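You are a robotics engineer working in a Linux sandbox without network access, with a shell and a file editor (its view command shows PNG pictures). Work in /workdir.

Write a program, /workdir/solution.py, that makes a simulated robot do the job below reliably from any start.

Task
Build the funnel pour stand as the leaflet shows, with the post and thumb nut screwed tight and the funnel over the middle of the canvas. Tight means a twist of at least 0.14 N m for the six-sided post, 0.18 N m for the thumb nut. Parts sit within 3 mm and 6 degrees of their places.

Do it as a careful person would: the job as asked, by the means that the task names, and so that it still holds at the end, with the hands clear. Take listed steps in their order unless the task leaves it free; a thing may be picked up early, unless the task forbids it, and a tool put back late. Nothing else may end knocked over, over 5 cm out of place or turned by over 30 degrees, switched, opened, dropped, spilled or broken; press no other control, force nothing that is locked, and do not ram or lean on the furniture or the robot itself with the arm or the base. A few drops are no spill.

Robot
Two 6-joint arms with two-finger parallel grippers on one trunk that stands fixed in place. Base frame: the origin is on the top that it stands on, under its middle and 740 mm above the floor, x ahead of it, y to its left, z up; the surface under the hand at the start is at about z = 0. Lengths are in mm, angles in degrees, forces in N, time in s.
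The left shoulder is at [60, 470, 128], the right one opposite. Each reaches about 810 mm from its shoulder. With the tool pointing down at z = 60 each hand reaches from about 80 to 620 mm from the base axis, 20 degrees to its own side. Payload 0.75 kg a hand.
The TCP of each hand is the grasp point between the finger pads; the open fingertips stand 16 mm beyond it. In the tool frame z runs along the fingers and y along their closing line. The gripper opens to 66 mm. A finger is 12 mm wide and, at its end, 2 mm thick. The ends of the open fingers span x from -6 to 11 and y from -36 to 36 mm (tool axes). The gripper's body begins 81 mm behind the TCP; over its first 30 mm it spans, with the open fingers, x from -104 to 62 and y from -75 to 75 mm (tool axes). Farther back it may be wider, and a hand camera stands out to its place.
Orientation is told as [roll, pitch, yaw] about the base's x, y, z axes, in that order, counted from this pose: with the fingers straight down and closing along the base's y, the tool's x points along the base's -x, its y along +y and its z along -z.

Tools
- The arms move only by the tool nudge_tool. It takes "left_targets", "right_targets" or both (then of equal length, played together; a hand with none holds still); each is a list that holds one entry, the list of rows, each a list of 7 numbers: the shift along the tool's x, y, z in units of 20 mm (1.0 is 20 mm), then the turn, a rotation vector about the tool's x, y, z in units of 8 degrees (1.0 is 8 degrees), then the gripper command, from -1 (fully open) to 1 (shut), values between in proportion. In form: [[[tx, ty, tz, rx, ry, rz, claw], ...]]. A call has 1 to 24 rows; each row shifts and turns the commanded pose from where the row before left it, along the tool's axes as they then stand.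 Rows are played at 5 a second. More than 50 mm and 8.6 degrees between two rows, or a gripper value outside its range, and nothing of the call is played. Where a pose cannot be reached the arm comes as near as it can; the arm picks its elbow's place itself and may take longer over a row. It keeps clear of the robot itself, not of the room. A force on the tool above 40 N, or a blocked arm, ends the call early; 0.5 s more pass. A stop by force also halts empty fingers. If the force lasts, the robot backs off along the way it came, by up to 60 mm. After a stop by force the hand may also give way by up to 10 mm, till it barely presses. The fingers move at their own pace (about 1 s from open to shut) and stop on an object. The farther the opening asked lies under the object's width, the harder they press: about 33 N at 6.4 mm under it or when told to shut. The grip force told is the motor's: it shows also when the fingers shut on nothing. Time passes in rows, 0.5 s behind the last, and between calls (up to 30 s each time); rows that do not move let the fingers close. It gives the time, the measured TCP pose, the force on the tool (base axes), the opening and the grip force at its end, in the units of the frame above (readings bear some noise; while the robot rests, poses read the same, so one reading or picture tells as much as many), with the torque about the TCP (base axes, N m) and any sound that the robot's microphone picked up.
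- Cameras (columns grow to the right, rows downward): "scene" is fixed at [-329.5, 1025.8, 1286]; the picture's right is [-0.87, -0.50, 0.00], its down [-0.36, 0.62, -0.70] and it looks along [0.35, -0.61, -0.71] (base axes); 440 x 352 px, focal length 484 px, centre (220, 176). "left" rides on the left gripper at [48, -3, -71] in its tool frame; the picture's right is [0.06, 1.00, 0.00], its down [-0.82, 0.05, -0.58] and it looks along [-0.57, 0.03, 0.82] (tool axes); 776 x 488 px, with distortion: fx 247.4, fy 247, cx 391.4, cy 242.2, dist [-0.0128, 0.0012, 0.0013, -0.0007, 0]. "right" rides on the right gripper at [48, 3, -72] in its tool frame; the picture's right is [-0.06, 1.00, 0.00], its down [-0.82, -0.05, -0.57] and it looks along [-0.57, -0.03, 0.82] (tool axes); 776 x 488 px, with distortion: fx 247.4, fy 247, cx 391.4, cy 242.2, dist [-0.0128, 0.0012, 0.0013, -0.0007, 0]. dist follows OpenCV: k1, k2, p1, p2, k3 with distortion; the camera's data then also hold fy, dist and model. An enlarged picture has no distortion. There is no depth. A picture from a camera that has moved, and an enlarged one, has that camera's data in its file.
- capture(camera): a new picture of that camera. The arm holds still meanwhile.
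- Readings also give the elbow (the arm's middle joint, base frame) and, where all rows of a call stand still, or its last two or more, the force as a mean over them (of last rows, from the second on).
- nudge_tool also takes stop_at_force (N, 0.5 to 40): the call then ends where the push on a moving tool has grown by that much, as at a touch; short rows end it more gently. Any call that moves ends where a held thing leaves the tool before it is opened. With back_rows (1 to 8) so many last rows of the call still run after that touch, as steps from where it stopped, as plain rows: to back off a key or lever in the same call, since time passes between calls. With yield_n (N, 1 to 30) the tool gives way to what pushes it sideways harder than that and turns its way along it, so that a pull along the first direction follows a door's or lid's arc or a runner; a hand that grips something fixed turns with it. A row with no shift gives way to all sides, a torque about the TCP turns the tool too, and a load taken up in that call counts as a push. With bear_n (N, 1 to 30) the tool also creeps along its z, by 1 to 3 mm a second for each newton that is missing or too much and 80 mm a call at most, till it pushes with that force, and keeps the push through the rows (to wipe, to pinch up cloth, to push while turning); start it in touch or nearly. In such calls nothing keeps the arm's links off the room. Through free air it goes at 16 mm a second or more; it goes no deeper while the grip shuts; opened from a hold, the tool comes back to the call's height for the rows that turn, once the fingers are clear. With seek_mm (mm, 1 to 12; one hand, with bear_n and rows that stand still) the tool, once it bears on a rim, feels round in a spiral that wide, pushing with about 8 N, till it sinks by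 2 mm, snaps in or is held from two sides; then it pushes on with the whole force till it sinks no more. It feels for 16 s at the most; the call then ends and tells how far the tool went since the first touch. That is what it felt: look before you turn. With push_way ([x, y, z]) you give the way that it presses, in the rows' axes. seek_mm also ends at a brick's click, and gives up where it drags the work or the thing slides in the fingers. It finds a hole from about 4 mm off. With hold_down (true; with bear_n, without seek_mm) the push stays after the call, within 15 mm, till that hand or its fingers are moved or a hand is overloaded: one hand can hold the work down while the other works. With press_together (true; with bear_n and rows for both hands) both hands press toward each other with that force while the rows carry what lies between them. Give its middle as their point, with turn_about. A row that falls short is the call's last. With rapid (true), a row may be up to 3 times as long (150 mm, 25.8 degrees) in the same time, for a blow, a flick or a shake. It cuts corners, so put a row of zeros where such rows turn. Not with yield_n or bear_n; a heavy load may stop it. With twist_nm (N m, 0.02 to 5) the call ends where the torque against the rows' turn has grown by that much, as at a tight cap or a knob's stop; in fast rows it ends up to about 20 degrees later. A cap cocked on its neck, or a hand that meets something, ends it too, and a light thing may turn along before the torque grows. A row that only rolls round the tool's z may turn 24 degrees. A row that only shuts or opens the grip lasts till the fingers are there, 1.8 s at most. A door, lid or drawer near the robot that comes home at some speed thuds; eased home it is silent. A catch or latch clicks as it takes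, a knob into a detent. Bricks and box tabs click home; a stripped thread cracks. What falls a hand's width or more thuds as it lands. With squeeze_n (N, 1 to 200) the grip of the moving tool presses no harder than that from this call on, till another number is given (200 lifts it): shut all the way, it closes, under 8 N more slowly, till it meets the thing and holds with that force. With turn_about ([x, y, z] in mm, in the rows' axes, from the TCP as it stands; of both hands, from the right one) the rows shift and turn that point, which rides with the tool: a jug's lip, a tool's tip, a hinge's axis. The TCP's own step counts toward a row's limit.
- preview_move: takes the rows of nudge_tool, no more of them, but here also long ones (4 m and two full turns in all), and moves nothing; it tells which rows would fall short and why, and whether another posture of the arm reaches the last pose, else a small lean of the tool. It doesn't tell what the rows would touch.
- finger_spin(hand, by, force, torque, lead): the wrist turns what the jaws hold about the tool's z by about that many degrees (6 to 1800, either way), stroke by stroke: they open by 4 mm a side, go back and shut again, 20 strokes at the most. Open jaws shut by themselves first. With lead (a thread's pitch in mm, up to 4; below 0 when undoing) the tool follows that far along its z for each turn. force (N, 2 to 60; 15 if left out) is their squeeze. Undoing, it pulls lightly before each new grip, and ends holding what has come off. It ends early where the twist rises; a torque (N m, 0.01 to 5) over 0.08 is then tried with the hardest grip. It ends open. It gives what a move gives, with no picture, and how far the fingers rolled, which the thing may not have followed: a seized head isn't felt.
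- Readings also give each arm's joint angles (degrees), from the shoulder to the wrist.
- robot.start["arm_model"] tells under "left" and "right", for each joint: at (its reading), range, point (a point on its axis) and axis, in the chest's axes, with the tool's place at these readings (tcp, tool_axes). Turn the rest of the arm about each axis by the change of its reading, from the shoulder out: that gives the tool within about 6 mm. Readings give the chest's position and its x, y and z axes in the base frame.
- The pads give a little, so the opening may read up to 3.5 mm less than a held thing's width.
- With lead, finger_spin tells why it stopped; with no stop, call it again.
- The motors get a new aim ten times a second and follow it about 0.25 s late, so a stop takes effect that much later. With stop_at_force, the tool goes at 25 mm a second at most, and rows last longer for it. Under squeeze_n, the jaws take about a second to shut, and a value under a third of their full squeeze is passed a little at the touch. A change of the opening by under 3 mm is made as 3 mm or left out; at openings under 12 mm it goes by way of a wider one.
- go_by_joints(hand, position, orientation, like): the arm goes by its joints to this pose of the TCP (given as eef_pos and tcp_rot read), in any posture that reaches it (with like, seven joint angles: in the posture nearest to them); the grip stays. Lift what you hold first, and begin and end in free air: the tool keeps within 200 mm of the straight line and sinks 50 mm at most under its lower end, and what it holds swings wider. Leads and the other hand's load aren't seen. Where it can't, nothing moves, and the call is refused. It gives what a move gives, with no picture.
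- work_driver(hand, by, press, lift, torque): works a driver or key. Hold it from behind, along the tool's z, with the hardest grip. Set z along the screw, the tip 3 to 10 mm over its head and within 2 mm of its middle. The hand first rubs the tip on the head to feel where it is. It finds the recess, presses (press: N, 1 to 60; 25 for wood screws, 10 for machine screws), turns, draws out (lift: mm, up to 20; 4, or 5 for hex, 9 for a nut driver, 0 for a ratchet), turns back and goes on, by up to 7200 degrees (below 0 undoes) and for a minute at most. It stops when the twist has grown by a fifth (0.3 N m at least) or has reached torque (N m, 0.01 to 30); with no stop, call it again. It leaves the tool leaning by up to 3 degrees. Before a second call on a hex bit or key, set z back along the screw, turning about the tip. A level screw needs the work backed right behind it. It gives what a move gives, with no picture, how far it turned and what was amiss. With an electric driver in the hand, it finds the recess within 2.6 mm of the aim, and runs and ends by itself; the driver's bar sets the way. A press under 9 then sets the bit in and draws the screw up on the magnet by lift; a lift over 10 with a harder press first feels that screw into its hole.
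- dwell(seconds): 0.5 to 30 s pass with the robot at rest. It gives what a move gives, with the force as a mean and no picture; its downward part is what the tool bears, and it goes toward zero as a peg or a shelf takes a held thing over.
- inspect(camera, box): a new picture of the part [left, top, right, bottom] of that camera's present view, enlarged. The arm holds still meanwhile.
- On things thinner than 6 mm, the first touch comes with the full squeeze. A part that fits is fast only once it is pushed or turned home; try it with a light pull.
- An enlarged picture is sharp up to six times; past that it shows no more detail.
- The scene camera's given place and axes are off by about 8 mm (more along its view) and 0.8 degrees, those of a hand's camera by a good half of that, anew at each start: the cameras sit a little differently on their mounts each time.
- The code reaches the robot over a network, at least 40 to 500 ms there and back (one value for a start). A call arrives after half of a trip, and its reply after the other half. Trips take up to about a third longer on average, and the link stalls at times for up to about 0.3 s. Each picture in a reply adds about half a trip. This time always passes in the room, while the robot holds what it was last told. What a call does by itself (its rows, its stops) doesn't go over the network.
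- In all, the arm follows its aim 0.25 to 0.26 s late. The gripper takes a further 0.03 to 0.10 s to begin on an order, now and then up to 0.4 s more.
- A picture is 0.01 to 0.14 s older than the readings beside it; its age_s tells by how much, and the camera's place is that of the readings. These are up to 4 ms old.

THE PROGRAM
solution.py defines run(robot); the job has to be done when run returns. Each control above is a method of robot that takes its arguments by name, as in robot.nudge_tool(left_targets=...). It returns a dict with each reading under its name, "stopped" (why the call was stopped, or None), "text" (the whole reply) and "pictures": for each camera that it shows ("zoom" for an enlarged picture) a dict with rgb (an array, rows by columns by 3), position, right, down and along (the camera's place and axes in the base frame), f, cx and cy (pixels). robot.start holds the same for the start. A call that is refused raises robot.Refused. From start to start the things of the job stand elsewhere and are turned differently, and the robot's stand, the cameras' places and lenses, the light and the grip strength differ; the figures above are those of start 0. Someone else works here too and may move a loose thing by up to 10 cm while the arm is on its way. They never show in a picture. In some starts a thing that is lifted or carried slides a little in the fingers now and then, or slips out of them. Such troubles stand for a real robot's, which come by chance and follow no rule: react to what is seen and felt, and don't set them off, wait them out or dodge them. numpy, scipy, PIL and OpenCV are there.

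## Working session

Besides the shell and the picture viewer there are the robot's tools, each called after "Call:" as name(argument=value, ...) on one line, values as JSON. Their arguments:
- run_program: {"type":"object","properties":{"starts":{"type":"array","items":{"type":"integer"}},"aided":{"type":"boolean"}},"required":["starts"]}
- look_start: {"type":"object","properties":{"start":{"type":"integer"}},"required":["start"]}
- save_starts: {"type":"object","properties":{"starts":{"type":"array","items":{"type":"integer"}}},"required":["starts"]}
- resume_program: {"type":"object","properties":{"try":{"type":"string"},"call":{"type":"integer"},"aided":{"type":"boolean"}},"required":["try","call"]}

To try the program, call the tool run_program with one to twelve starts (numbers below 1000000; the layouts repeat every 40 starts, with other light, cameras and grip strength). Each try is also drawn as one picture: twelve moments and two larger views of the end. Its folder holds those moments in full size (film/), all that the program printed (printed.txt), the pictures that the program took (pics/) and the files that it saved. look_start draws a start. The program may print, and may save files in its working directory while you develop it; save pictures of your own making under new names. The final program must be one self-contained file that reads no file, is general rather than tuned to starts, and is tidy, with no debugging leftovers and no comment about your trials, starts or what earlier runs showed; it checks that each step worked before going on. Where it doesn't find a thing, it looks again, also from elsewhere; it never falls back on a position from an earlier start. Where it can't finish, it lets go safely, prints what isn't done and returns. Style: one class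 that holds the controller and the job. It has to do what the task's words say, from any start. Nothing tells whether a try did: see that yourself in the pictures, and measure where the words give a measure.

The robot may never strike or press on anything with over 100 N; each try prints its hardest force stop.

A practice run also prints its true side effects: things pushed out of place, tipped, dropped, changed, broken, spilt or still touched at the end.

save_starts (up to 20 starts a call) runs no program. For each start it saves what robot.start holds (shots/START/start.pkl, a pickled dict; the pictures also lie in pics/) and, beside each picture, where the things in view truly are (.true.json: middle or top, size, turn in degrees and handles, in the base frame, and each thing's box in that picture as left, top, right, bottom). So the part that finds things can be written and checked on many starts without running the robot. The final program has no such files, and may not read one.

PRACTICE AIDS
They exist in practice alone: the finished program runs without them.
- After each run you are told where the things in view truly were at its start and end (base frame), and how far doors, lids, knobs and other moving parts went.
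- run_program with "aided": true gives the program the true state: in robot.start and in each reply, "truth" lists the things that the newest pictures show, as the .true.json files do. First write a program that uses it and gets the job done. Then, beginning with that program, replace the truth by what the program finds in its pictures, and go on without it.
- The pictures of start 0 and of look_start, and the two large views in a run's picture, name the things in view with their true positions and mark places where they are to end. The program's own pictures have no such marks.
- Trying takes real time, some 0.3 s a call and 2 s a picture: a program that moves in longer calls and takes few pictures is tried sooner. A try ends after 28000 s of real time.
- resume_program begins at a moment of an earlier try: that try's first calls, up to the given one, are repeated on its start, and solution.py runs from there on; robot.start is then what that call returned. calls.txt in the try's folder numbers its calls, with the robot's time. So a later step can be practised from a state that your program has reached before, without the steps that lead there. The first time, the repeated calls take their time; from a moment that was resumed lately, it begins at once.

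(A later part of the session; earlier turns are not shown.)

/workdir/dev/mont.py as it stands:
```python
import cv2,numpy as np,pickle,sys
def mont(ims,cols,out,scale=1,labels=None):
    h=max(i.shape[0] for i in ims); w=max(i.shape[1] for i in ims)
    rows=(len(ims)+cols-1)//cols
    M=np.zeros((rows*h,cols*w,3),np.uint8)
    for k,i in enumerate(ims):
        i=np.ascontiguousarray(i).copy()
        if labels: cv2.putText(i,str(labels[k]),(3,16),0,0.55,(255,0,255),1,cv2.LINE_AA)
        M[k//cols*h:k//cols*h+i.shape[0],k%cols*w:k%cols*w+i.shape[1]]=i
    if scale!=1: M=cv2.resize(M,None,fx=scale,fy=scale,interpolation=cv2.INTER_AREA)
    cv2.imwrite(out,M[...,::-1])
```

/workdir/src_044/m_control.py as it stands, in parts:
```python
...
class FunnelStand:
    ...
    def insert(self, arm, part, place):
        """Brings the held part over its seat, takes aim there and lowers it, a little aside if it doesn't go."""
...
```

Call:
run_program(starts=[200,207,210,212,219,226,229,232,234,239,201,224])

```text
start 200: the program ran to its end; ended at 1577 s after 837 calls; force stops 0; side effects: none; picture: runs/044_start200/film.png
truly, at the start (base frame, mm): drip pan middle [212.0, 6.0, 11.0], turned -179.0 degrees; canvas riser middle [376.0, 340.0, 21.0], turned 59.0 degrees; canvas riser middle [341.0, 199.0, 21.0], turned -122.0 degrees; canvas riser middle [411.0, 261.0, 21.0], turned -42.0 degrees; canvas riser middle [231.0, 174.0, 21.0], turned -126.0 degrees; small canvas middle [274.0, 267.0, 49.0], turned -90.0 degrees; spacer sleeve middle [428.0, -219.0, 31.0], turned 15.0 degrees; ring arm middle [284.0, -293.0, 16.0], turned 175.0 degrees; pouring funnel middle [411.0, -123.0, 23.0], turned -41.0 degrees; funnel divider middle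 [273.0, -154.0, 28.0], turned -146.0 degrees; six-sided post middle [405.0, -335.0, 82.0], turned 90.0 degrees; thumb nut middle [193.0, -189.0, 14.0], turned -64.0 degrees; funnel stand leaflet middle [575.0, -2.0, 133.0], turned -91.0 degrees; riser board middle [314.0, 267.0, 21.0], turned -90.0 degrees; funnel board middle [315.0, -255.0, 31.0], turned -90.0 degrees; red painting t-shirt middle [256.0, -529.0, 35.0], its own corners (two of the hem, then the upper outer ends) [[197.0, -553.0, 1.0], [247.0, -506.0, 1.0], [362.0, -539.0, 1.0], [281.0, -568.0, 1.0]], the middle of its top edge [272.0, -550.0, 77.0], 17% lying open
truly, at the end (base frame, mm): drip pan middle [212.0, 6.0, 11.0], turned -179.0 degrees; canvas riser middle [152.0, -5.0, 23.0], turned -120.0 degrees; canvas riser middle [273.0, -4.0, 23.0], turned 142.0 degrees; canvas riser middle [271.0, 68.0, 23.0], turned 101.0 degrees; small canvas middle [212.0, 31.0, 46.0], turned 1.0 degrees; spacer sleeve middle [214.0, -74.0, 101.0], turned -75.0 degrees; ring arm middle [212.0, -14.0, 136.0], turned -179.0 degrees; pouring funnel middle [211.0, 31.0, 121.0], turned -65.0 degrees; funnel divider middle [211.0, 30.0, 159.0], turned 91.0 degrees; six-sided post middle [214.0, -74.0, 84.0], turned -29.0 degrees; thumb nut middle [214.0, -74.0, 154.0], turned -61.0 degrees; riser board middle [314.0, 266.0, 21.0], turned -89.0 degrees; red painting t-shirt middle [256.0, -529.0, 35.0], its own corners (two of the hem, then the upper outer ends) [[197.0, -553.0, 1.0], [247.0, -506.0, 1.0], [362.0, -539.0, 1.0], [281.0, -568.0, 1.0]], the middle of its top edge [272.0, -550.0, 77.0], 17% lying open; funnel board middle [314.0, -255.0, 31.0], turned -90.0 degrees; yellow towel middle [285.0, 536.0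, 22.0], its own corners [[229.0, 581.0, 1.0], [191.0, 496.0, 28.0], [217.0, 469.0, 1.0], [424.0, 474.0, 3.0]], 28% lying open
The stand is built.

start 207: the program ran to its end; ended at 1780 s after 930 calls; force stops 0; side effects: none; picture: runs/044_start207/film.png
truly, at the start (base frame, mm): drip pan middle [336.0, -84.0, 11.0], turned -95.0 degrees; canvas riser middle [263.0, 83.0, 21.0], turned 102.0 degrees; canvas riser middle [381.0, 76.0, 21.0], turned -110.0 degrees; canvas riser middle [378.0, 293.0, 19.0], turned 14.0 degrees; canvas riser middle [359.0, 129.0, 21.0], turned 86.0 degrees; small canvas middle [275.0, 175.0, 49.0], turned -90.0 degrees; spacer sleeve middle [322.0, -299.0, 31.0], turned 153.0 degrees; ring arm middle [313.0, -421.0, 16.0], turned -153.0 degrees; pouring funnel middle [451.0, -319.0, 22.0], turned -154.0 degrees; funnel divider middle [248.0, -293.0, 28.0], turned -20.0 degrees; six-sided post middle [405.0, -435.0, 82.0], turned 90.0 degrees; thumb nut middle [142.0, -313.0, 8.0], turned 80.0 degrees; riser board middle [315.0, 175.0, 21.0], turned -90.0 degrees; funnel stand leaflet middle [585.0, -90.0, 133.0], turned -90.0 degrees; funnel board middle [315.0, -355.0, 31.0], turned -90.0 degrees
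truly, at the end (base frame, mm): drip pan middle [186.0, -58.0, 11.0], turned -105.0 degrees; canvas riser middle [111.0, -100.0, 23.0], turned 117.0 degrees; canvas riser middle [212.0, -4.0, 23.0], turned 150.0 degrees; canvas riser middle [181.0, -120.0, 23.0], turned -166.0 degrees; canvas riser middle [143.0, 15.0, 23.0], turned -172.0 degrees; small canvas middle [162.0, -52.0, 46.0], turned -106.0 degrees; spacer sleeve middle [263.0, -79.0, 101.0], turned -122.0 degrees; ring arm middle [205.0, -63.0, 136.0], turned -106.0 degrees; pouring funnel middle [163.0, -50.0, 121.0], turned -180.0 degrees; funnel divider middle [163.0, -51.0, 159.0], turned -15.0 degrees; six-sided post middle [263.0, -79.0, 84.0], turned 30.0 degrees; thumb nut middle [263.0, -79.0, 154.0], turned 145.0 degrees; yellow towel middle [285.0, 436.0, 22.0], its own corners [[229.0, 480.0, 1.0], [191.0, 396.0, 28.0], [217.0, 369.0, 1.0], [425.0, 374.0, 3.0]], 28% lying open; funnel board middle [311.0, -354.0, 31.0], turned -90.0 degrees; riser board middle [315.0, 176.0, 21.0], turned -90.0 degrees; red painting t-shirt middle [256.0, -629.0, 35.0], its own corners (two of the hem, then the upper outer ends) [[196.0, -653.0, 1.0], [247.0, -606.0, 1.0], [362.0, -640.0, 1.0], [280.0, -668.0, 1.0]], the middle of its top edge [272.0, -650.0, 77.0], 17% lying open
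Setback: the funnel is held askew
The stand is built.

start 210: the program ran to its end; ended at 1654 s after 911 calls; force stops 0; side effects: none; picture: runs/044_start210/film.png
truly, at the start (base frame, mm): drip pan middle [382.0, 69.0, 11.0], turned -92.0 degrees; canvas riser middle [363.0, 217.0, 21.0], turned 117.0 degrees; canvas riser middle [455.0, 354.0, 21.0], turned 90.0 degrees; canvas riser middle [397.0, 282.0, 21.0], turned -9.0 degrees; canvas riser middle [445.0, 273.0, 21.0], turned -142.0 degrees; small canvas middle [325.0, 325.0, 49.0], turned -90.0 degrees; spacer sleeve middle [431.0, -85.0, 9.0], turned -4.0 degrees; ring arm middle [331.0, -284.0, 16.0], turned -107.0 degrees; pouring funnel middle [485.0, -121.0, 43.0], turned 166.0 degrees; funnel divider middle [279.0, -113.0, 28.0], turned 61.0 degrees; six-sided post middle [432.0, -302.0, 82.0], turned 84.0 degrees; thumb nut middle [241.0, -183.0, 14.0], turned 128.0 degrees; riser board middle [365.0, 325.0, 21.0], turned -90.0 degrees; funnel board middle [351.0, -213.0, 31.0], turned -96.0 degrees; funnel stand leaflet middle [635.0, 60.0, 133.0], turned -90.0 degrees; yellow towel middle [335.0, 586.0, 22.0], its own corners [[279.0, 631.0, 1.0], [241.0, 546.0, 28.0], [267.0, 519.0, 1.0], [474.0, 524.0, 3.0]], 28% lying open
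truly, at the end (base frame, mm): drip pan middle [202.0, 40.0, 11.0], turned -95.0 degrees; canvas riser middle [136.0, -14.0, 23.0], turned 75.0 degrees; canvas riser middle [207.0, -20.0, 23.0], turned -99.0 degrees; small canvas middle [178.0, 42.0, 46.0], turned 85.0 degrees; spacer sleeve middle [282.0, 33.0, 101.0], turned 106.0 degrees; ring arm middle [222.0, 39.0, 136.0], turned -96.0 degrees; pouring funnel middle [179.0, 44.0, 121.0], turned 141.0 degrees; funnel divider middle [179.0, 44.0, 159.0], turned -6.0 degrees; six-sided post middle [282.0, 33.0, 84.0], turned 39.0 degrees; thumb nut middle [282.0, 33.0, 154.0], turned -157.0 degrees; red painting t-shirt middle [306.0, -479.0, 35.0], its own corners (two of the hem, then the upper outer ends) [[247.0, -503.0, 1.0], [297.0, -456.0, 1.0], [412.0, -489.0, 1.0], [331.0, -518.0, 1.0]], the middle of its top edge [322.0, -500.0, 77.0], 17% lying open; riser board middle [365.0, 325.0, 21.0], turned -90.0 degrees; funnel board middle [350.0, -213.0, 31.0], turned -97.0 degrees; yellow towel middle [335.0, 586.0, 22.0], its own corners [[279.0, 631.0, 1.0], [241.0, 546.0, 28.0], [267.0, 519.0, 1.0], [474.0, 524.0, 3.0]], 28% lying open
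Setback: the riser has moved
The stand is built.

start 212: the program ran to its end; ended at 1875 s after 866 calls; force stops 0; side effects: none; picture: runs/044_start212/film.png
truly, at the start (base frame, mm): drip pan middle [308.0, -38.0, 11.0], turned 99.0 degrees; canvas riser middle [458.0, 292.0, 21.0], turned -124.0 degrees; canvas riser middle [402.0, 182.0, 21.0], turned 53.0 degrees; canvas riser middle [455.0, 151.0, 21.0], turned 116.0 degrees; canvas riser middle [262.0, 171.0, 21.0], turned 175.0 degrees; small canvas middle [325.0, 225.0, 49.0], turned -90.0 degrees; spacer sleeve middle [517.0, -340.0, 9.0], turned -94.0 degrees; ring arm middle [331.0, -395.0, 16.0], turned -113.0 degrees; pouring funnel middle [440.0, -245.0, 49.0], turned 90.0 degrees; funnel divider middle [360.0, -297.0, 28.0], turned 113.0 degrees; six-sided post middle [455.0, -385.0, 82.0], turned 90.0 degrees; thumb nut middle [284.0, -290.0, 14.0], turned 61.0 degrees; riser board middle [365.0, 225.0, 21.0], turned -90.0 degrees; funnel board middle [365.0, -305.0, 31.0], turned -90.0 degrees; funnel stand leaflet middle [634.0, -52.0, 133.0], turned -92.0 degrees; red painting t-shirt middle [306.0, -579.0, 35.0], its own corners (two of the hem, then the upper outer ends) [[246.0, -603.0, 1.0], [297.0, -556.0, 1.0], [412.0, -590.0, 1.0], [330.0, -618.0, 1.0]], the middle of its top edge [322.0, -600.0, 77.0], 17% lying open
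truly, at the end (base frame, mm): drip pan middle [263.0, -3.0, 11.0], turned 90.0 degrees; canvas riser middle [252.0, -63.0, 23.0], turned -74.0 degrees; canvas riser middle [324.0, -64.0, 23.0], turned 174.0 degrees; canvas riser middle [252.0, 57.0, 23.0], turned 157.0 degrees; small canvas middle [286.0, -3.0, 46.0], turned 90.0 degrees; spacer sleeve middle [183.0, -3.0, 101.0], turned 142.0 degrees; ring arm middle [243.0, -3.0, 136.0], turned 90.0 degrees; pouring funnel middle [288.0, -2.0, 121.0], turned 113.0 degrees; funnel divider middle [289.0, -3.0, 158.0], turned -90.0 degrees; six-sided post middle [183.0, -3.0, 84.0], turned 45.0 degrees; thumb nut middle [183.0, -3.0, 154.0], turned -125.0 degrees; yellow towel middle [335.0, 486.0, 22.0], its own corners [[279.0, 530.0, 1.0], [241.0, 446.0, 28.0], [267.0, 419.0, 1.0], [475.0, 424.0, 3.0]], 28% lying open; riser board middle [365.0, 225.0, 21.0], turned -90.0 degrees; funnel board middle [364.0, -305.0, 31.0], turned -90.0 degrees; red painting t-shirt middle [306.0, -579.0, 35.0], its own corners (two of the hem, then the upper outer ends) [[246.0, -603.0, 1.0], [297.0, -556.0, 1.0], [412.0, -590.0, 1.0], [330.0, -618.0, 1.0]], the middle of its top edge [322.0, -600.0, 77.0], 17% lying open
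The stand is built.

start 219: the program ran to its end; ended at 1814 s after 945 calls; force stops 0; side effects: none; picture: runs/044_start219/film.png
truly, at the start (base frame, mm): drip pan middle [374.0, 46.0, 11.0], turned -178.0 degrees; canvas riser middle [462.0, 418.0, 21.0], turned 90.0 degrees; canvas riser middle [411.0, 231.0, 21.0], turned 179.0 degrees; canvas riser middle [463.0, 302.0, 21.0], turned 90.0 degrees; canvas riser middle [463.0, 244.0, 21.0], turned 90.0 degrees; small canvas middle [333.0, 330.0, 49.0], turned -90.0 degrees; spacer sleeve middle [416.0, -304.0, 31.0], turned -55.0 degrees; ring arm middle [335.0, -250.0, 16.0], turned -90.0 degrees; pouring funnel middle [440.0, -145.0, 49.0], turned 90.0 degrees; funnel divider middle [289.0, -159.0, 28.0], turned 29.0 degrees; six-sided post middle [455.0, -285.0, 82.0], turned 90.0 degrees; thumb nut middle [200.0, -219.0, 8.0], turned -9.0 degrees; riser board middle [373.0, 330.0, 21.0], turned -90.0 degrees; funnel board middle [365.0, -205.0, 31.0], turned -90.0 degrees; funnel stand leaflet middle [637.0, 79.0, 133.0], turned -88.0 degrees; red painting t-shirt middle [306.0, -479.0, 35.0], its own corners (two of the hem, then the upper outer ends) [[246.0, -503.0, 1.0], [297.0, -456.0, 1.0], [412.0, -490.0, 1.0], [330.0, -518.0, 1.0]], the middle of its top edge [322.0, -500.0, 77.0], 17% lying open
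truly, at the end (base frame, mm): drip pan middle [220.0, 23.0, 11.0], turned -178.0 degrees; canvas riser middle [280.0, 14.0, 23.0], turned 48.0 degrees; canvas riser middle [160.0, 10.0, 23.0], turned 5.0 degrees; small canvas middle [220.0, 48.0, 46.0], turned 2.0 degrees; spacer sleeve middle [222.0, -57.0, 101.0], turned 95.0 degrees; ring arm middle [220.0, 3.0, 136.0], turned -178.0 degrees; pouring funnel middle [219.0, 48.0, 121.0], turned 117.0 degrees; funnel divider middle [220.0, 48.0, 159.0], turned 91.0 degrees; six-sided post middle [222.0, -57.0, 84.0], turned -28.0 degrees; thumb nut middle [222.0, -57.0, 154.0], turned -31.0 degrees; red painting t-shirt middle [306.0, -479.0, 35.0], its own corners (two of the hem, then the upper outer ends) [[246.0, -503.0, 1.0], [297.0, -456.0, 1.0], [412.0, -490.0, 1.0], [330.0, -518.0, 1.0]], the middle of its top edge [322.0, -500.0, 77.0], 17% lying open; riser board middle [373.0, 327.0, 21.0], turned -89.0 degrees; funnel board middle [364.0, -205.0, 31.0], turned -90.0 degrees; yellow towel middle [335.0, 586.0, 22.0], its own corners [[279.0, 630.0, 1.0], [241.0, 546.0, 28.0], [267.0, 519.0, 1.0], [475.0, 524.0, 3.0]], 28% lying open
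Setback: the post isn't down
The stand is built.

start 226: the program ran to its end; ended at 1640 s after 916 calls; force stops 0; side effects: none; picture: runs/044_start226/film.png
truly, at the start (base frame, mm): drip pan middle [319.0, -51.0, 11.0], turned 8.0 degrees; canvas riser middle [401.0, 302.0, 21.0], turned 93.0 degrees; canvas riser middle [358.0, 147.0, 21.0], turned 59.0 degrees; canvas riser middle [401.0, 205.0, 21.0], turned -85.0 degrees; canvas riser middle [411.0, 129.0, 21.0], turned 93.0 degrees; small canvas middle [276.0, 208.0, 49.0], turned -87.0 degrees; spacer sleeve middle [402.0, -337.0, 31.0], turned 92.0 degrees; ring arm middle [283.0, -362.0, 16.0], turned -88.0 degrees; pouring funnel middle [384.0, -253.0, 49.0], turned 92.0 degrees; funnel divider middle [299.0, -256.0, 28.0], turned 112.0 degrees; six-sided post middle [404.0, -392.0, 82.0], turned 92.0 degrees; thumb nut middle [195.0, -253.0, 14.0], turned 166.0 degrees; funnel board middle [312.0, -315.0, 31.0], turned -88.0 degrees; riser board middle [316.0, 210.0, 21.0], turned -87.0 degrees; funnel stand leaflet middle [576.0, -36.0, 133.0], turned -88.0 degrees; red painting t-shirt middle [256.0, -579.0, 35.0], its own corners (two of the hem, then the upper outer ends) [[197.0, -603.0, 1.0], [247.0, -556.0, 1.0], [362.0, -589.0, 1.0], [281.0, -618.0, 1.0]], the middle of its top edge [272.0, -600.0, 77.0], 17% lying open
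truly, at the end (base frame, mm): drip pan middle [211.0, -58.0, 11.0], turned 17.0 degrees; canvas riser middle [151.0, -64.0, 23.0], turned -11.0 degrees; canvas riser middle [287.0, -99.0, 23.0], turned 154.0 degrees; canvas riser middle [265.0, -30.0, 23.0], turned 99.0 degrees; canvas riser middle [171.0, -134.0, 23.0], turned 113.0 degrees; small canvas middle [219.0, -82.0, 46.0], turned -163.0 degrees; spacer sleeve middle [187.0, 19.0, 101.0], turned -100.0 degrees; ring arm middle [206.0, -39.0, 136.0], turned 17.0 degrees; pouring funnel middle [219.0, -81.0, 121.0], turned 171.0 degrees; funnel divider middle [220.0, -81.0, 159.0], turned 17.0 degrees; six-sided post middle [188.0, 19.0, 84.0], turned -73.0 degrees; thumb nut middle [188.0, 19.0, 154.0], turned -123.0 degrees; funnel board middle [310.0, -315.0, 31.0], turned -88.0 degrees; yellow towel middle [285.0, 486.0, 22.0], its own corners [[229.0, 531.0, 1.0], [191.0, 446.0, 28.0], [217.0, 419.0, 1.0], [424.0, 424.0, 3.0]], 28% lying open; riser board middle [317.0, 209.0, 21.0], turned -87.0 degrees; red painting t-shirt middle [256.0, -579.0, 35.0], its own corners (two of the hem, then the upper outer ends) [[197.0, -603.0, 1.0], [247.0, -556.0, 1.0], [362.0, -589.0, 1.0], [281.0, -618.0, 1.0]], the middle of its top edge [272.0, -600.0, 77.0], 17% lying open
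Setback: something is in the left hand's way
Setback: the right hand lost its hold
The stand is built.

start 229: the program ran to its end; ended at 1928 s after 969 calls; force stops 0; side effects: none; picture: runs/044_start229/film.png
truly, at the start (base frame, mm): drip pan middle [335.0, -1.0, 11.0], turned -8.0 degrees; canvas riser middle [379.0, 374.0, 21.0], turned -16.0 degrees; canvas riser middle [201.0, 234.0, 21.0], turned 57.0 degrees; canvas riser middle [404.0, 260.0, 21.0], turned 94.0 degrees; canvas riser middle [372.0, 197.0, 21.0], turned -13.0 degrees; small canvas middle [273.0, 279.0, 49.0], turned -86.0 degrees; spacer sleeve middle [464.0, -166.0, 14.0], turned 85.0 degrees; ring arm middle [285.0, -300.0, 16.0], turned -90.0 degrees; pouring funnel middle [390.0, -195.0, 49.0], turned 90.0 degrees; funnel divider middle [299.0, -175.0, 28.0], turned -100.0 degrees; six-sided post middle [405.0, -335.0, 82.0], turned 90.0 degrees; thumb nut middle [229.0, -223.0, 14.0], turned 118.0 degrees; funnel board middle [315.0, -255.0, 31.0], turned -90.0 degrees; riser board middle [312.0, 282.0, 21.0], turned -86.0 degrees; funnel stand leaflet middle [584.0, -31.0, 133.0], turned -90.0 degrees; red painting t-shirt middle [256.0, -529.0, 35.0], its own corners (two of the hem, then the upper outer ends) [[197.0, -553.0, 1.0], [247.0, -506.0, 1.0], [362.0, -539.0, 1.0], [281.0, -568.0, 1.0]], the middle of its top edge [272.0, -550.0, 77.0], 17% lying open
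truly, at the end (base frame, mm): drip pan middle [192.0, -20.0, 11.0], turned 11.0 degrees; canvas riser middle [131.0, -21.0, 23.0], turned -140.0 degrees; canvas riser middle [262.0, -69.0, 23.0], turned -19.0 degrees; canvas riser middle [144.0, -91.0, 23.0], turned -66.0 degrees; small canvas middle [197.0, -45.0, 46.0], turned 11.0 degrees; spacer sleeve middle [178.0, 59.0, 101.0], turned -12.0 degrees; ring arm middle [188.0, -1.0, 136.0], turned 10.0 degrees; pouring funnel middle [197.0, -44.0, 121.0], turned -178.0 degrees; funnel divider middle [197.0, -43.0, 158.0], turned -169.0 degrees; six-sided post middle [178.0, 58.0, 84.0], turned 41.0 degrees; thumb nut middle [178.0, 58.0, 154.0], turned 73.0 degrees; riser board middle [314.0, 279.0, 21.0], turned -85.0 degrees; red painting t-shirt middle [256.0, -529.0, 35.0], its own corners (two of the hem, then the upper outer ends) [[197.0, -553.0, 1.0], [247.0, -506.0, 1.0], [362.0, -539.0, 1.0], [281.0, -568.0, 1.0]], the middle of its top edge [272.0, -550.0, 77.0], 17% lying open; funnel board middle [313.0, -256.0, 31.0], turned -90.0 degrees; yellow towel middle [285.0, 536.0, 22.0], its own corners [[229.0, 581.0, 1.0], [191.0, 496.0, 28.0], [217.0, 469.0, 1.0], [424.0, 474.0, 3.0]], 28% lying open
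The stand is built.

start 232: the program ran to its end; ended at 1432 s after 839 calls; force stops 0; side effects: none; picture: runs/044_start232/film.png
truly, at the start (base frame, mm): drip pan middle [296.0, -38.0, 11.0], turned 171.0 degrees; canvas riser middle [206.0, 138.0, 21.0], turned 105.0 degrees; canvas riser middle [381.0, 267.0, 21.0], turned -125.0 degrees; canvas riser middle [347.0, 141.0, 21.0], turned 75.0 degrees; canvas riser middle [405.0, 138.0, 21.0], turned 90.0 degrees; small canvas middle [275.0, 225.0, 49.0], turned -90.0 degrees; spacer sleeve middle [210.0, -203.0, 31.0], turned -78.0 degrees; ring arm middle [285.0, -350.0, 16.0], turned -90.0 degrees; pouring funnel middle [390.0, -245.0, 49.0], turned 90.0 degrees; funnel divider middle [247.0, -261.0, 28.0], turned -150.0 degrees; six-sided post middle [405.0, -385.0, 82.0], turned 90.0 degrees; thumb nut middle [153.0, -313.0, 8.0], turned -108.0 degrees; funnel board middle [315.0, -305.0, 31.0], turned -90.0 degrees; riser board middle [315.0, 225.0, 21.0], turned -90.0 degrees; funnel stand leaflet middle [584.0, -25.0, 133.0], turned -89.0 degrees; red painting t-shirt middle [256.0, -579.0, 35.0], its own corners (two of the hem, then the upper outer ends) [[197.0, -603.0, 1.0], [247.0, -556.0, 1.0], [362.0, -589.0, 1.0], [281.0, -618.0, 1.0]], the middle of its top edge [272.0, -600.0, 77.0], 17% lying open
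truly, at the end (base frame, mm): drip pan middle [258.0, -8.0, 11.0], turned 176.0 degrees; canvas riser middle [202.0, 56.0, 23.0], turned -180.0 degrees; canvas riser middle [317.0, -23.0, 23.0], turned 118.0 degrees; canvas riser middle [322.0, 49.0, 23.0], turned 42.0 degrees; canvas riser middle [198.0, -15.0, 23.0], turned -96.0 degrees; small canvas middle [260.0, 16.0, 46.0], turned 177.0 degrees; spacer sleeve middle [253.0, -88.0, 101.0], turned 165.0 degrees; ring arm middle [256.0, -28.0, 136.0], turned 177.0 degrees; pouring funnel middle [259.0, 17.0, 121.0], turned 152.0 degrees; funnel divider middle [259.0, 17.0, 159.0], turned -4.0 degrees; six-sided post middle [253.0, -88.0, 84.0], turned -93.0 degrees; thumb nut middle [253.0, -88.0, 154.0], turned -11.0 degrees; funnel board middle [312.0, -306.0, 31.0], turned -91.0 degrees; yellow towel middle [285.0, 486.0, 22.0], its own corners [[229.0, 531.0, 1.0], [191.0, 446.0, 28.0], [217.0, 419.0, 1.0], [424.0, 424.0, 3.0]], 28% lying open; riser board middle [315.0, 225.0, 21.0], turned -90.0 degrees; red painting t-shirt middle [256.0, -579.0, 35.0], its own corners (two of the hem, then the upper outer ends) [[197.0, -603.0, 1.0], [247.0, -556.0, 1.0], [362.0, -589.0, 1.0], [281.0, -618.0, 1.0]], the middle of its top edge [272.0, -600.0, 77.0], 17% lying open
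The stand is built.

start 234: the program ran to its end; ended at 1750 s after 882 calls; force stops 0; side effects: none; picture: runs/044_start234/film.png
truly, at the start (base frame, mm): drip pan middle [355.0, 10.0, 11.0], turned -90.0 degrees; canvas riser middle [432.0, 369.0, 21.0], turned -138.0 degrees; canvas riser middle [455.0, 304.0, 21.0], turned 90.0 degrees; canvas riser middle [282.0, 157.0, 19.0], turned 52.0 degrees; canvas riser middle [376.0, 174.0, 21.0], turned -171.0 degrees; small canvas middle [325.0, 275.0, 49.0], turned -90.0 degrees; spacer sleeve middle [487.0, -284.0, 31.0], turned -43.0 degrees; ring arm middle [335.0, -300.0, 16.0], turned -90.0 degrees; pouring funnel middle [278.0, -157.0, 43.0], turned 92.0 degrees; funnel divider middle [352.0, -152.0, 28.0], turned 109.0 degrees; six-sided post middle [455.0, -335.0, 82.0], turned 90.0 degrees; thumb nut middle [230.0, -215.0, 8.0], turned 91.0 degrees; riser board middle [365.0, 275.0, 21.0], turned -90.0 degrees; funnel board middle [365.0, -255.0, 31.0], turned -90.0 degrees; funnel stand leaflet middle [639.0, 35.0, 133.0], turned -90.0 degrees; red painting t-shirt middle [306.0, -529.0, 35.0], its own corners (two of the hem, then the upper outer ends) [[247.0, -553.0, 1.0], [297.0, -506.0, 1.0], [412.0, -539.0, 1.0], [331.0, -568.0, 1.0]], the middle of its top edge [322.0, -550.0, 77.0], 17% lying open
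truly, at the end (base frame, mm): drip pan middle [198.0, -23.0, 11.0], turned -95.0 degrees; canvas riser middle [204.0, -83.0, 23.0], turned 28.0 degrees; canvas riser middle [214.0, 36.0, 23.0], turned 8.0 degrees; canvas riser middle [143.0, 41.0, 23.0], turned -114.0 degrees; canvas riser middle [133.0, -78.0, 23.0], turned -20.0 degrees; small canvas middle [174.0, -21.0, 46.0], turned 86.0 degrees; spacer sleeve middle [278.0, -30.0, 101.0], turned -88.0 degrees; ring arm middle [218.0, -25.0, 136.0], turned -95.0 degrees; pouring funnel middle [173.0, -21.0, 121.0], turned -131.0 degrees; funnel divider middle [172.0, -20.0, 158.0], turned 175.0 degrees; six-sided post middle [278.0, -30.0, 84.0], turned 145.0 degrees; thumb nut middle [278.0, -30.0, 154.0], turned 48.0 degrees; red painting t-shirt middle [306.0, -529.0, 35.0], its own corners (two of the hem, then the upper outer ends) [[247.0, -553.0, 1.0], [297.0, -506.0, 1.0], [412.0, -539.0, 1.0], [331.0, -568.0, 1.0]], the middle of its top edge [322.0, -550.0, 77.0], 17% lying open; riser board middle [365.0, 275.0, 21.0], turned -90.0 degrees; funnel board middle [363.0, -256.0, 31.0], turned -91.0 degrees
The stand is built.

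start 239: the program ran to its end; ended at 1582 s after 957 calls; force stops 0; side effects: none; picture: runs/044_start239/film.png
truly, at the start (base frame, mm): drip pan middle [305.0, 10.0, 11.0], turned -90.0 degrees; canvas riser middle [352.0, 229.0, 21.0], turned -71.0 degrees; canvas riser middle [393.0, 322.0, 21.0], turned 126.0 degrees; canvas riser middle [358.0, 174.0, 21.0], turned 178.0 degrees; canvas riser middle [211.0, 177.0, 21.0], turned 51.0 degrees; small canvas middle [275.0, 275.0, 49.0], turned -90.0 degrees; spacer sleeve middle [416.0, -262.0, 31.0], turned 179.0 degrees; ring arm middle [285.0, -300.0, 16.0], turned -90.0 degrees; pouring funnel middle [439.0, -111.0, 20.0], turned 169.0 degrees; funnel divider middle [288.0, -225.0, 28.0], turned -118.0 degrees; six-sided post middle [405.0, -335.0, 82.0], turned 90.0 degrees; thumb nut middle [183.0, -232.0, 11.0], turned -86.0 degrees; funnel board middle [315.0, -255.0, 31.0], turned -90.0 degrees; riser board middle [315.0, 275.0, 21.0], turned -90.0 degrees; funnel stand leaflet middle [585.0, 10.0, 133.0], turned -90.0 degrees; red painting t-shirt middle [256.0, -529.0, 35.0], its own corners (two of the hem, then the upper outer ends) [[197.0, -553.0, 1.0], [247.0, -506.0, 1.0], [362.0, -539.0, 1.0], [281.0, -568.0, 1.0]], the middle of its top edge [272.0, -550.0, 77.0], 17% lying open
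truly, at the end (base frame, mm): drip pan middle [186.0, -16.0, 11.0], turned -97.0 degrees; canvas riser middle [119.0, -68.0, 23.0], turned 34.0 degrees; canvas riser middle [204.0, 41.0, 23.0], turned 111.0 degrees; canvas riser middle [191.0, -77.0, 23.0], turned -6.0 degrees; canvas riser middle [133.0, 50.0, 23.0], turned -83.0 degrees; small canvas middle [163.0, -13.0, 46.0], turned 84.0 degrees; spacer sleeve middle [266.0, -25.0, 101.0], turned -23.0 degrees; ring arm middle [206.0, -18.0, 136.0], turned -97.0 degrees; pouring funnel middle [162.0, -14.0, 121.0], turned -28.0 degrees; funnel divider middle [161.0, -13.0, 159.0], turned -7.0 degrees; six-sided post middle [266.0, -26.0, 84.0], turned 144.0 degrees; thumb nut middle [266.0, -26.0, 154.0], turned 32.0 degrees; riser board middle [315.0, 275.0, 21.0], turned -90.0 degrees; red painting t-shirt middle [256.0, -529.0, 35.0], its own corners (two of the hem, then the upper outer ends) [[197.0, -553.0, 1.0], [247.0, -506.0, 1.0], [362.0, -539.0, 1.0], [281.0, -568.0, 1.0]], the middle of its top edge [272.0, -550.0, 77.0], 17% lying open; funnel board middle [314.0, -255.0, 31.0], turned -90.0 degrees; yellow towel middle [285.0, 536.0, 22.0], its own corners [[229.0, 581.0, 1.0], [191.0, 496.0, 28.0], [217.0, 469.0, 1.0], [424.0, 474.0, 3.0]], 28% lying open
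The stand is built.

start 201: the program ran to its end; ended at 2168 s after 1159 calls; force stops 0; side effects: none; picture: runs/044_start201/film.png
truly, at the start (base frame, mm): drip pan middle [355.0, 10.0, 11.0], turned -90.0 degrees; canvas riser middle [461.0, 334.0, 21.0], turned -79.0 degrees; canvas riser middle [411.0, 187.0, 21.0], turned 75.0 degrees; canvas riser middle [259.0, 136.0, 12.0], turned -10.0 degrees; canvas riser middle [320.0, 158.0, 19.0], turned 10.0 degrees; small canvas middle [325.0, 275.0, 49.0], turned -90.0 degrees; spacer sleeve middle [458.0, -123.0, 17.0], turned -40.0 degrees; ring arm middle [335.0, -300.0, 16.0], turned -90.0 degrees; pouring funnel middle [484.0, -233.0, 43.0], turned -1.0 degrees; funnel divider middle [379.0, -182.0, 28.0], turned 137.0 degrees; six-sided post middle [455.0, -335.0, 82.0], turned 90.0 degrees; thumb nut middle [242.0, -204.0, 14.0], turned 103.0 degrees; funnel board middle [365.0, -255.0, 31.0], turned -90.0 degrees; riser board middle [365.0, 275.0, 21.0], turned -90.0 degrees; funnel stand leaflet middle [648.0, 54.0, 133.0], turned -90.0 degrees; red painting t-shirt middle [306.0, -529.0, 35.0], its own corners (two of the hem, then the upper outer ends) [[246.0, -553.0, 1.0], [297.0, -506.0, 1.0], [412.0, -540.0, 1.0], [330.0, -568.0, 1.0]], the middle of its top edge [322.0, -550.0, 77.0], 17% lying open
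truly, at the end (base frame, mm): drip pan middle [192.0, -13.0, 11.0], turned -98.0 degrees; canvas riser middle [124.0, -64.0, 23.0], turned 26.0 degrees; canvas riser middle [195.0, -73.0, 23.0], turned -125.0 degrees; small canvas middle [168.0, -10.0, 46.0], turned 82.0 degrees; spacer sleeve middle [272.0, -24.0, 101.0], turned 103.0 degrees; ring arm middle [212.0, -16.0, 136.0], turned -98.0 degrees; pouring funnel middle [169.0, -11.0, 121.0], turned -96.0 degrees; funnel divider middle [170.0, -11.0, 159.0], turned -98.0 degrees; six-sided post middle [271.0, -23.0, 84.0], turned 157.0 degrees; thumb nut middle [271.0, -23.0, 154.0], turned 94.0 degrees; riser board middle [365.0, 275.0, 21.0], turned -90.0 degrees; red painting t-shirt middle [306.0, -529.0, 35.0], its own corners (two of the hem, then the upper outer ends) [[246.0, -553.0, 1.0], [297.0, -506.0, 1.0], [412.0, -540.0, 1.0], [330.0, -568.0, 1.0]], the middle of its top edge [322.0, -550.0, 77.0], 17% lying open; funnel board middle [363.0, -255.0, 31.0], turned -91.0 degrees; yellow towel middle [335.0, 536.0, 22.0], its own corners [[279.0, 580.0, 1.0], [241.0, 496.0, 28.0], [267.0, 469.0, 1.0], [475.0, 474.0, 3.0]], 28% lying open
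Setback: the riser is held askew
Setback: the right hand lost its hold
Setback: the right hand lost its hold
Setback: the divider has moved
The stand is built.

start 224: the program ran to its end; ended at 1798 s after 1051 calls; force stops 0; side effects: none; picture: runs/044_start224/film.png
truly, at the start (base frame, mm): drip pan middle [241.0, 55.0, 11.0], turned -106.0 degrees; canvas riser middle [446.0, 461.0, 12.0], turned -164.0 degrees; canvas riser middle [405.0, 295.0, 21.0], turned -20.0 degrees; canvas riser middle [460.0, 252.0, 21.0], turned 57.0 degrees; canvas riser middle [357.0, 232.0, 21.0], turned -46.0 degrees; small canvas middle [325.0, 325.0, 49.0], turned -90.0 degrees; spacer sleeve middle [515.0, -107.0, 14.0], turned -64.0 degrees; ring arm middle [335.0, -250.0, 16.0], turned -90.0 degrees; pouring funnel middle [498.0, -203.0, 37.0], turned -48.0 degrees; funnel divider middle [355.0, -145.0, 28.0], turned 110.0 degrees; six-sided post middle [455.0, -285.0, 82.0], turned 90.0 degrees; thumb nut middle [275.0, -130.0, 14.0], turned 90.0 degrees; funnel board middle [365.0, -205.0, 31.0], turned -90.0 degrees; riser board middle [365.0, 325.0, 21.0], turned -90.0 degrees; funnel stand leaflet middle [635.0, 60.0, 133.0], turned -90.0 degrees; red painting t-shirt middle [306.0, -479.0, 35.0], its own corners (two of the hem, then the upper outer ends) [[246.0, -503.0, 1.0], [297.0, -456.0, 1.0], [412.0, -490.0, 1.0], [330.0, -518.0, 1.0]], the middle of its top edge [322.0, -500.0, 77.0], 17% lying open
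truly, at the end (base frame, mm): drip pan middle [179.0, 25.0, 11.0], turned -90.0 degrees; canvas riser middle [190.0, -36.0, 23.0], turned -7.0 degrees; canvas riser middle [119.0, -36.0, 23.0], turned 102.0 degrees; small canvas middle [155.0, 25.0, 46.0], turned 91.0 degrees; spacer sleeve middle [259.0, 25.0, 101.0], turned -82.0 degrees; ring arm middle [199.0, 26.0, 136.0], turned -90.0 degrees; pouring funnel middle [155.0, 26.0, 121.0], turned 92.0 degrees; funnel divider middle [155.0, 25.0, 159.0], turned -90.0 degrees; six-sided post middle [259.0, 26.0, 84.0], turned 151.0 degrees; thumb nut middle [259.0, 26.0, 154.0], turned -35.0 degrees; red painting t-shirt middle [306.0, -479.0, 35.0], its own corners (two of the hem, then the upper outer ends) [[246.0, -503.0, 1.0], [297.0, -456.0, 1.0], [412.0, -490.0, 1.0], [330.0, -518.0, 1.0]], the middle of its top edge [322.0, -500.0, 77.0], 17% lying open; riser board middle [365.0, 325.0, 21.0], turned -90.0 degrees; funnel board middle [363.0, -206.0, 31.0], turned -91.0 degrees; yellow towel middle [335.0, 586.0, 22.0], its own corners [[279.0, 630.0, 1.0], [241.0, 546.0, 28.0], [267.0, 519.0, 1.0], [475.0, 524.0, 3.0]], 28% lying open
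The stand is built.
```

```bash
cd /workdir; ls runs/044_start201 runs/044_start201/film | head -40; ls runs/044_start201/pics | wc -l; sed -n 1,3p runs/044_start201/calls.txt | cut -c1-300; df -h /workdir | tail -1
```

```text
runs/044_start201:
calls.txt
film
film.png
pics
printed.txt
solution.py

runs/044_start201/film:
00_0s.png
01_50s.png
02_97s.png
03_191s.png
04_306s.png
05_475s.png
06_776s.png
07_958s.png
08_1184s.png
09_1465s.png
10_1807s.png
11_2168s.png
516
1 2.7 s nudge_tool
2 5.0 s nudge_tool
3 6.3 s dwell
/dev/vda        252G   17G   65G  21% /
```

View /workdir/runs/044_start201/film.png

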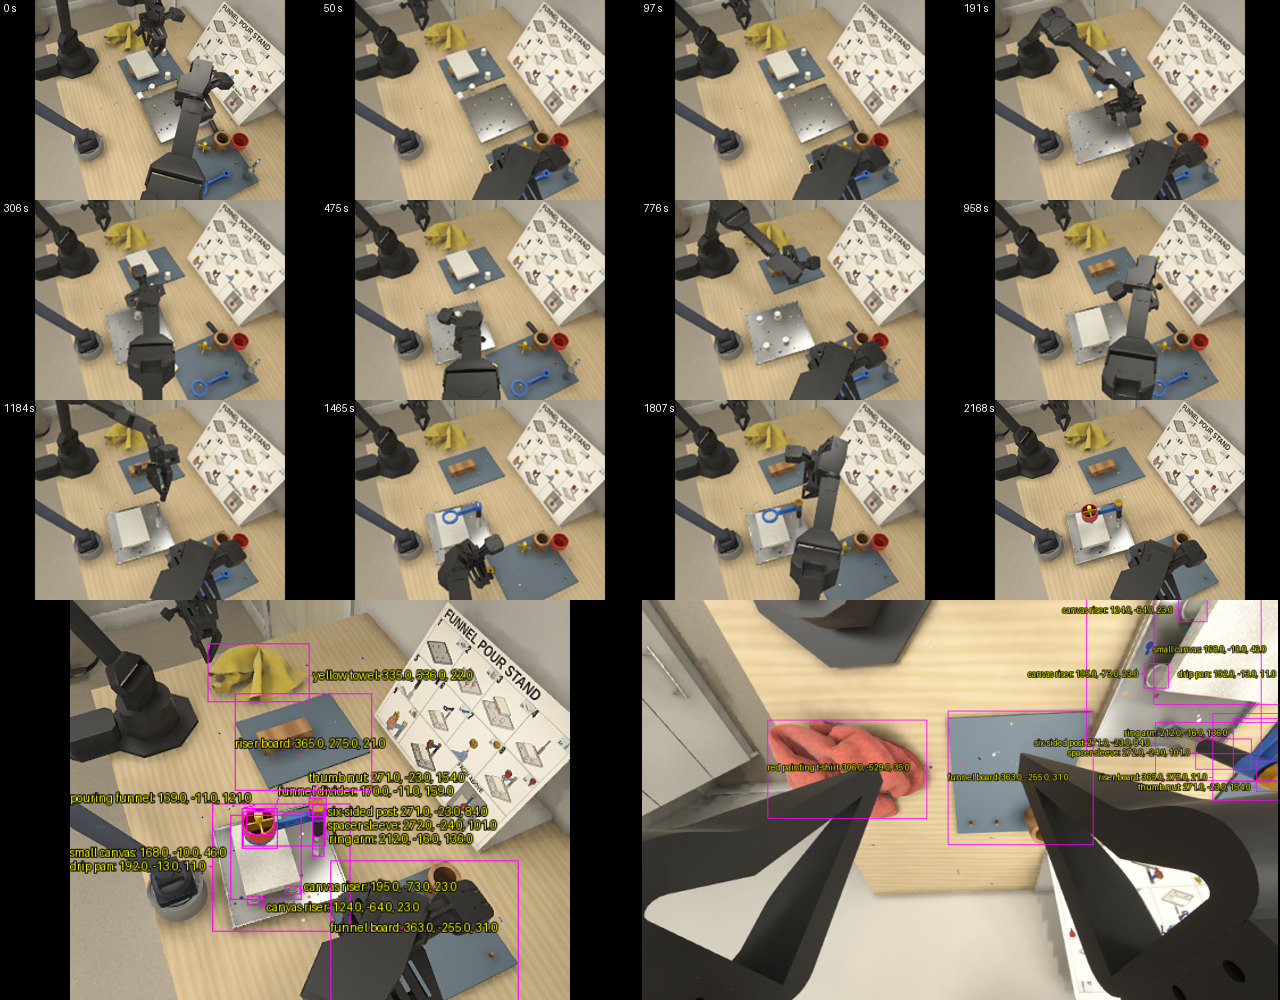

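```bash
cd /workdir/dev; cat > acc.py <<'E'
import numpy as np
def report(rows):
    for s,(px,py,pa),(cx,cy,ca),(fx,fy),(dx,dy,da),(rx,ry,ra),(ox,oy) in rows:
        a=np.radians(pa); R=np.array([[np.cos(a),np.sin(a)],[-np.sin(a),np.cos(a)]]); L=lambda x,y:R@[x-px,y-py]
        w=lambda v,p:(v+p/2)%p-p/2
        c,f,d=(L(*p)-[0,-25] for p in((cx,cy),(fx,fy),(dx,dy)))
        print(s,'canvas %.1f (%+d deg)'%(np.hypot(*c),w(ca-pa,180)),'funnel %.1f'%np.hypot(*f),'over canvas %.1f'%np.hypot(*(f-c)),'divider %.1f (%+d deg)'%(np.hypot(*d),w(da-pa,90)),'ring %.1f (%+d deg)'%(np.hypot(*(L(rx,ry)-[0,20])),w(ra-pa,360)),'post %.1f'%np.hypot(*(L(ox,oy)-[0,80])), 'div local',d.round(1),'canvas local',c.round(1))
E
python3 - <<'E'
from acc import *
report([(200,(212,6,-179),(212,31,1),(211,31),(211,30,91),(212,-14,-179),(214,-74)),
(207,(186,-58,-105),(162,-52,-106),(163,-50),(163,-51,-15),(205,-63,-106),(263,-79)),
(210,(202,40,-95),(178,42,85),(179,44),(179,44,-6),(222,39,-96),(282,33)),
(212,(263,-3,90),(286,-3,90),(288,-2),(289,-3,-90),(243,-3,90),(183,-3)),
(219,(220,23,-178),(220,48,2),(219,48),(220,48,91),(220,3,-178),(222,-57)),
(226,(211,-58,17),(219,-82,-163),(219,-81),(220,-81,17),(206,-39,17),(188,19)),
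(229,(192,-20,11),(197,-45,11),(197,-44),(197,-43,-169),(188,-1,10),(178,58)),
(232,(258,-8,176),(260,16,177),(259,17),(259,17,-4),(256,-28,177),(253,-88)),
(234,(198,-23,-95),(174,-21,86),(173,-21),(172,-20,175),(218,-25,-95),(278,-30)),
(239,(186,-16,-97),(163,-13,84),(162,-14),(161,-13,-7),(206,-18,-97),(266,-26)),
(201,(192,-13,-98),(168,-10,82),(169,-11),(170,-11,-98),(212,-16,-98),(271,-23)),
(224,(179,25,-90),(155,25,91),(155,26),(155,25,-90),(199,26,-90),(259,26))])
E
python3 - <<'E'
import cv2,glob,sys
sys.path.insert(0,'/workdir/dev')
from mont import mont
ims=[];L=[]
for r in sorted(glob.glob('/workdir/runs/044_*')):
    im=cv2.imread(sorted(glob.glob(r+'/film/*.png'))[-1])[...,::-1]; h,w=im.shape[:2]
    ims.append(cv2.resize(im[int(h*.3):int(h*.9),int(w*.12):int(w*.62)],None,fx=320/(w*.5),fy=320/(w*.5),interpolation=cv2.INTER_CUBIC)); L.append(r[-3:])
mont(ims,4,'/workdir/pics/a.png',labels=L)
E
```

```text
200 canvas 0.4 (+0 deg) funnel 0.6 over canvas 1.0 divider 1.1 (+0 deg) ring 0.3 (+0 deg) post 0.6 div local [0.6 1. ] canvas local [-0.4  0. ]
207 canvas 0.5 (-1 deg) funnel 1.9 over canvas 2.2 divider 1.3 (+0 deg) ring 0.4 (-1 deg) post 0.4 div local [-0.8  1. ] canvas local [0.4 0.3]
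210 canvas 0.9 (+0 deg) funnel 2.6 over canvas 2.2 divider 2.6 (-1 deg) ring 0.7 (-1 deg) post 0.3 div local [-2.   1.7] canvas local [0.1 0.9]
212 canvas 2.0 (+0 deg) funnel 1.0 over canvas 2.2 divider 1.0 (+0 deg) ring 0.0 (+0 deg) post 0.0 div local [ 0. -1.] canvas local [0. 2.]
219 canvas 0.9 (+0 deg) funnel 0.1 over canvas 1.0 divider 0.9 (-1 deg) ring 0.7 (+0 deg) post 0.8 div local [-0.9  0. ] canvas local [-0.9  0. ]
226 canvas 0.7 (+0 deg) funnel 1.1 over canvas 1.0 divider 1.9 (+0 deg) ring 0.9 (+0 deg) post 0.6 div local [1.9 0.4] canvas local [ 0.6 -0.3]
229 canvas 0.5 (+0 deg) funnel 0.6 over canvas 1.0 divider 1.6 (+0 deg) ring 0.7 (-1 deg) post 1.4 div local [0.5 1.5] canvas local [ 0.1 -0.5]
232 canvas 1.0 (+1 deg) funnel 0.7 over canvas 1.4 divider 0.7 (+0 deg) ring 0.6 (+1 deg) post 0.6 div local [ 0.7 -0. ] canvas local [-0.3  0.9]
234 canvas 0.9 (+1 deg) funnel 0.2 over canvas 1.0 divider 1.4 (+0 deg) ring 0.3 (+0 deg) post 0.3 div local [-0.7 -1.2] canvas local [0.1 0.9]
239 canvas 1.8 (+1 deg) funnel 1.3 over canvas 1.4 divider 0.2 (+0 deg) ring 0.5 (+0 deg) post 0.6 div local [ 0.1 -0.2] canvas local [-0.2  1.8]
201 canvas 0.9 (+0 deg) funnel 2.3 over canvas 1.4 divider 3.1 (+0 deg) ring 0.3 (+0 deg) post 1.2 div local [1.1 2.9] canvas local [0.4 0.8]
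224 canvas 1.0 (+1 deg) funnel 1.4 over canvas 1.0 divider 1.0 (+0 deg) ring 1.0 (+0 deg) post 1.0 div local [-0.  1.] canvas local [-0.  1.]
```

View /workdir/pics/a.png

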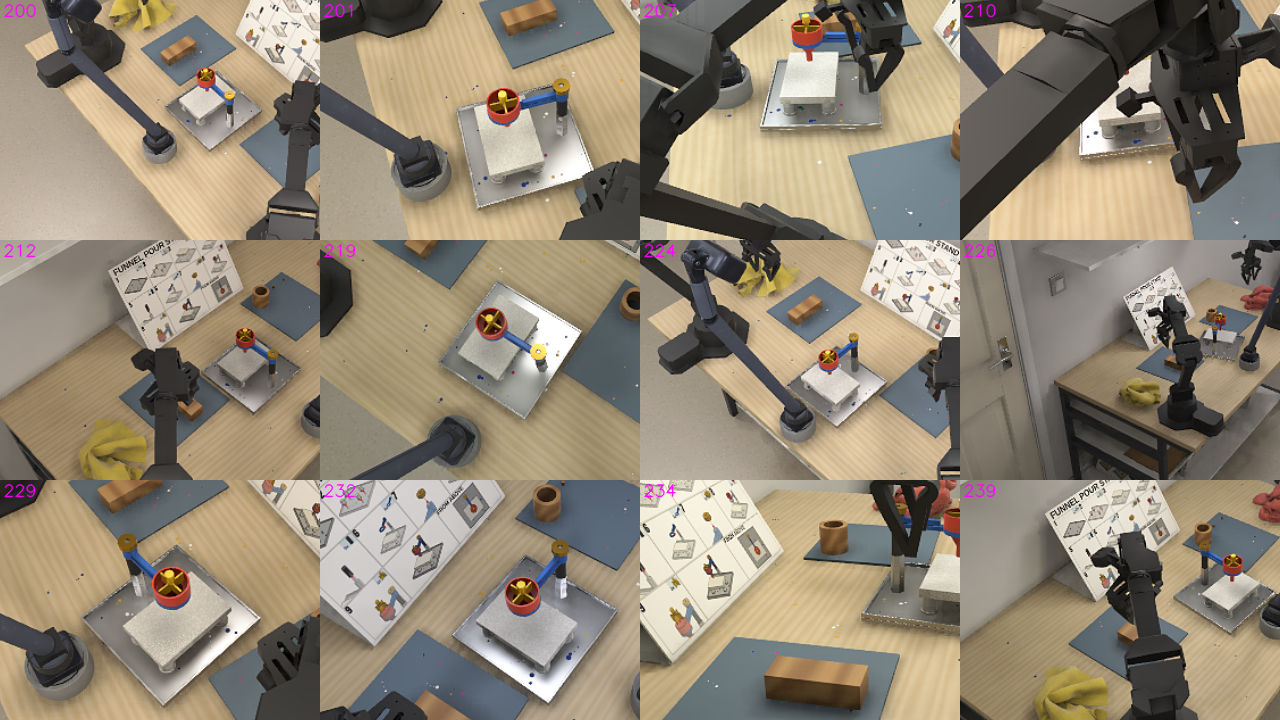

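```bash
cd /workdir; for s in 201 226 207; do echo == $s; awk 'NF>4' runs/044_start$s/calls.txt | cut -c1-140; done; ls runs/044_start201/pics | head -4
```

```text
== 201
== 226
== 207
000_left.json
000_left.png
000_right.json
000_right.png
```

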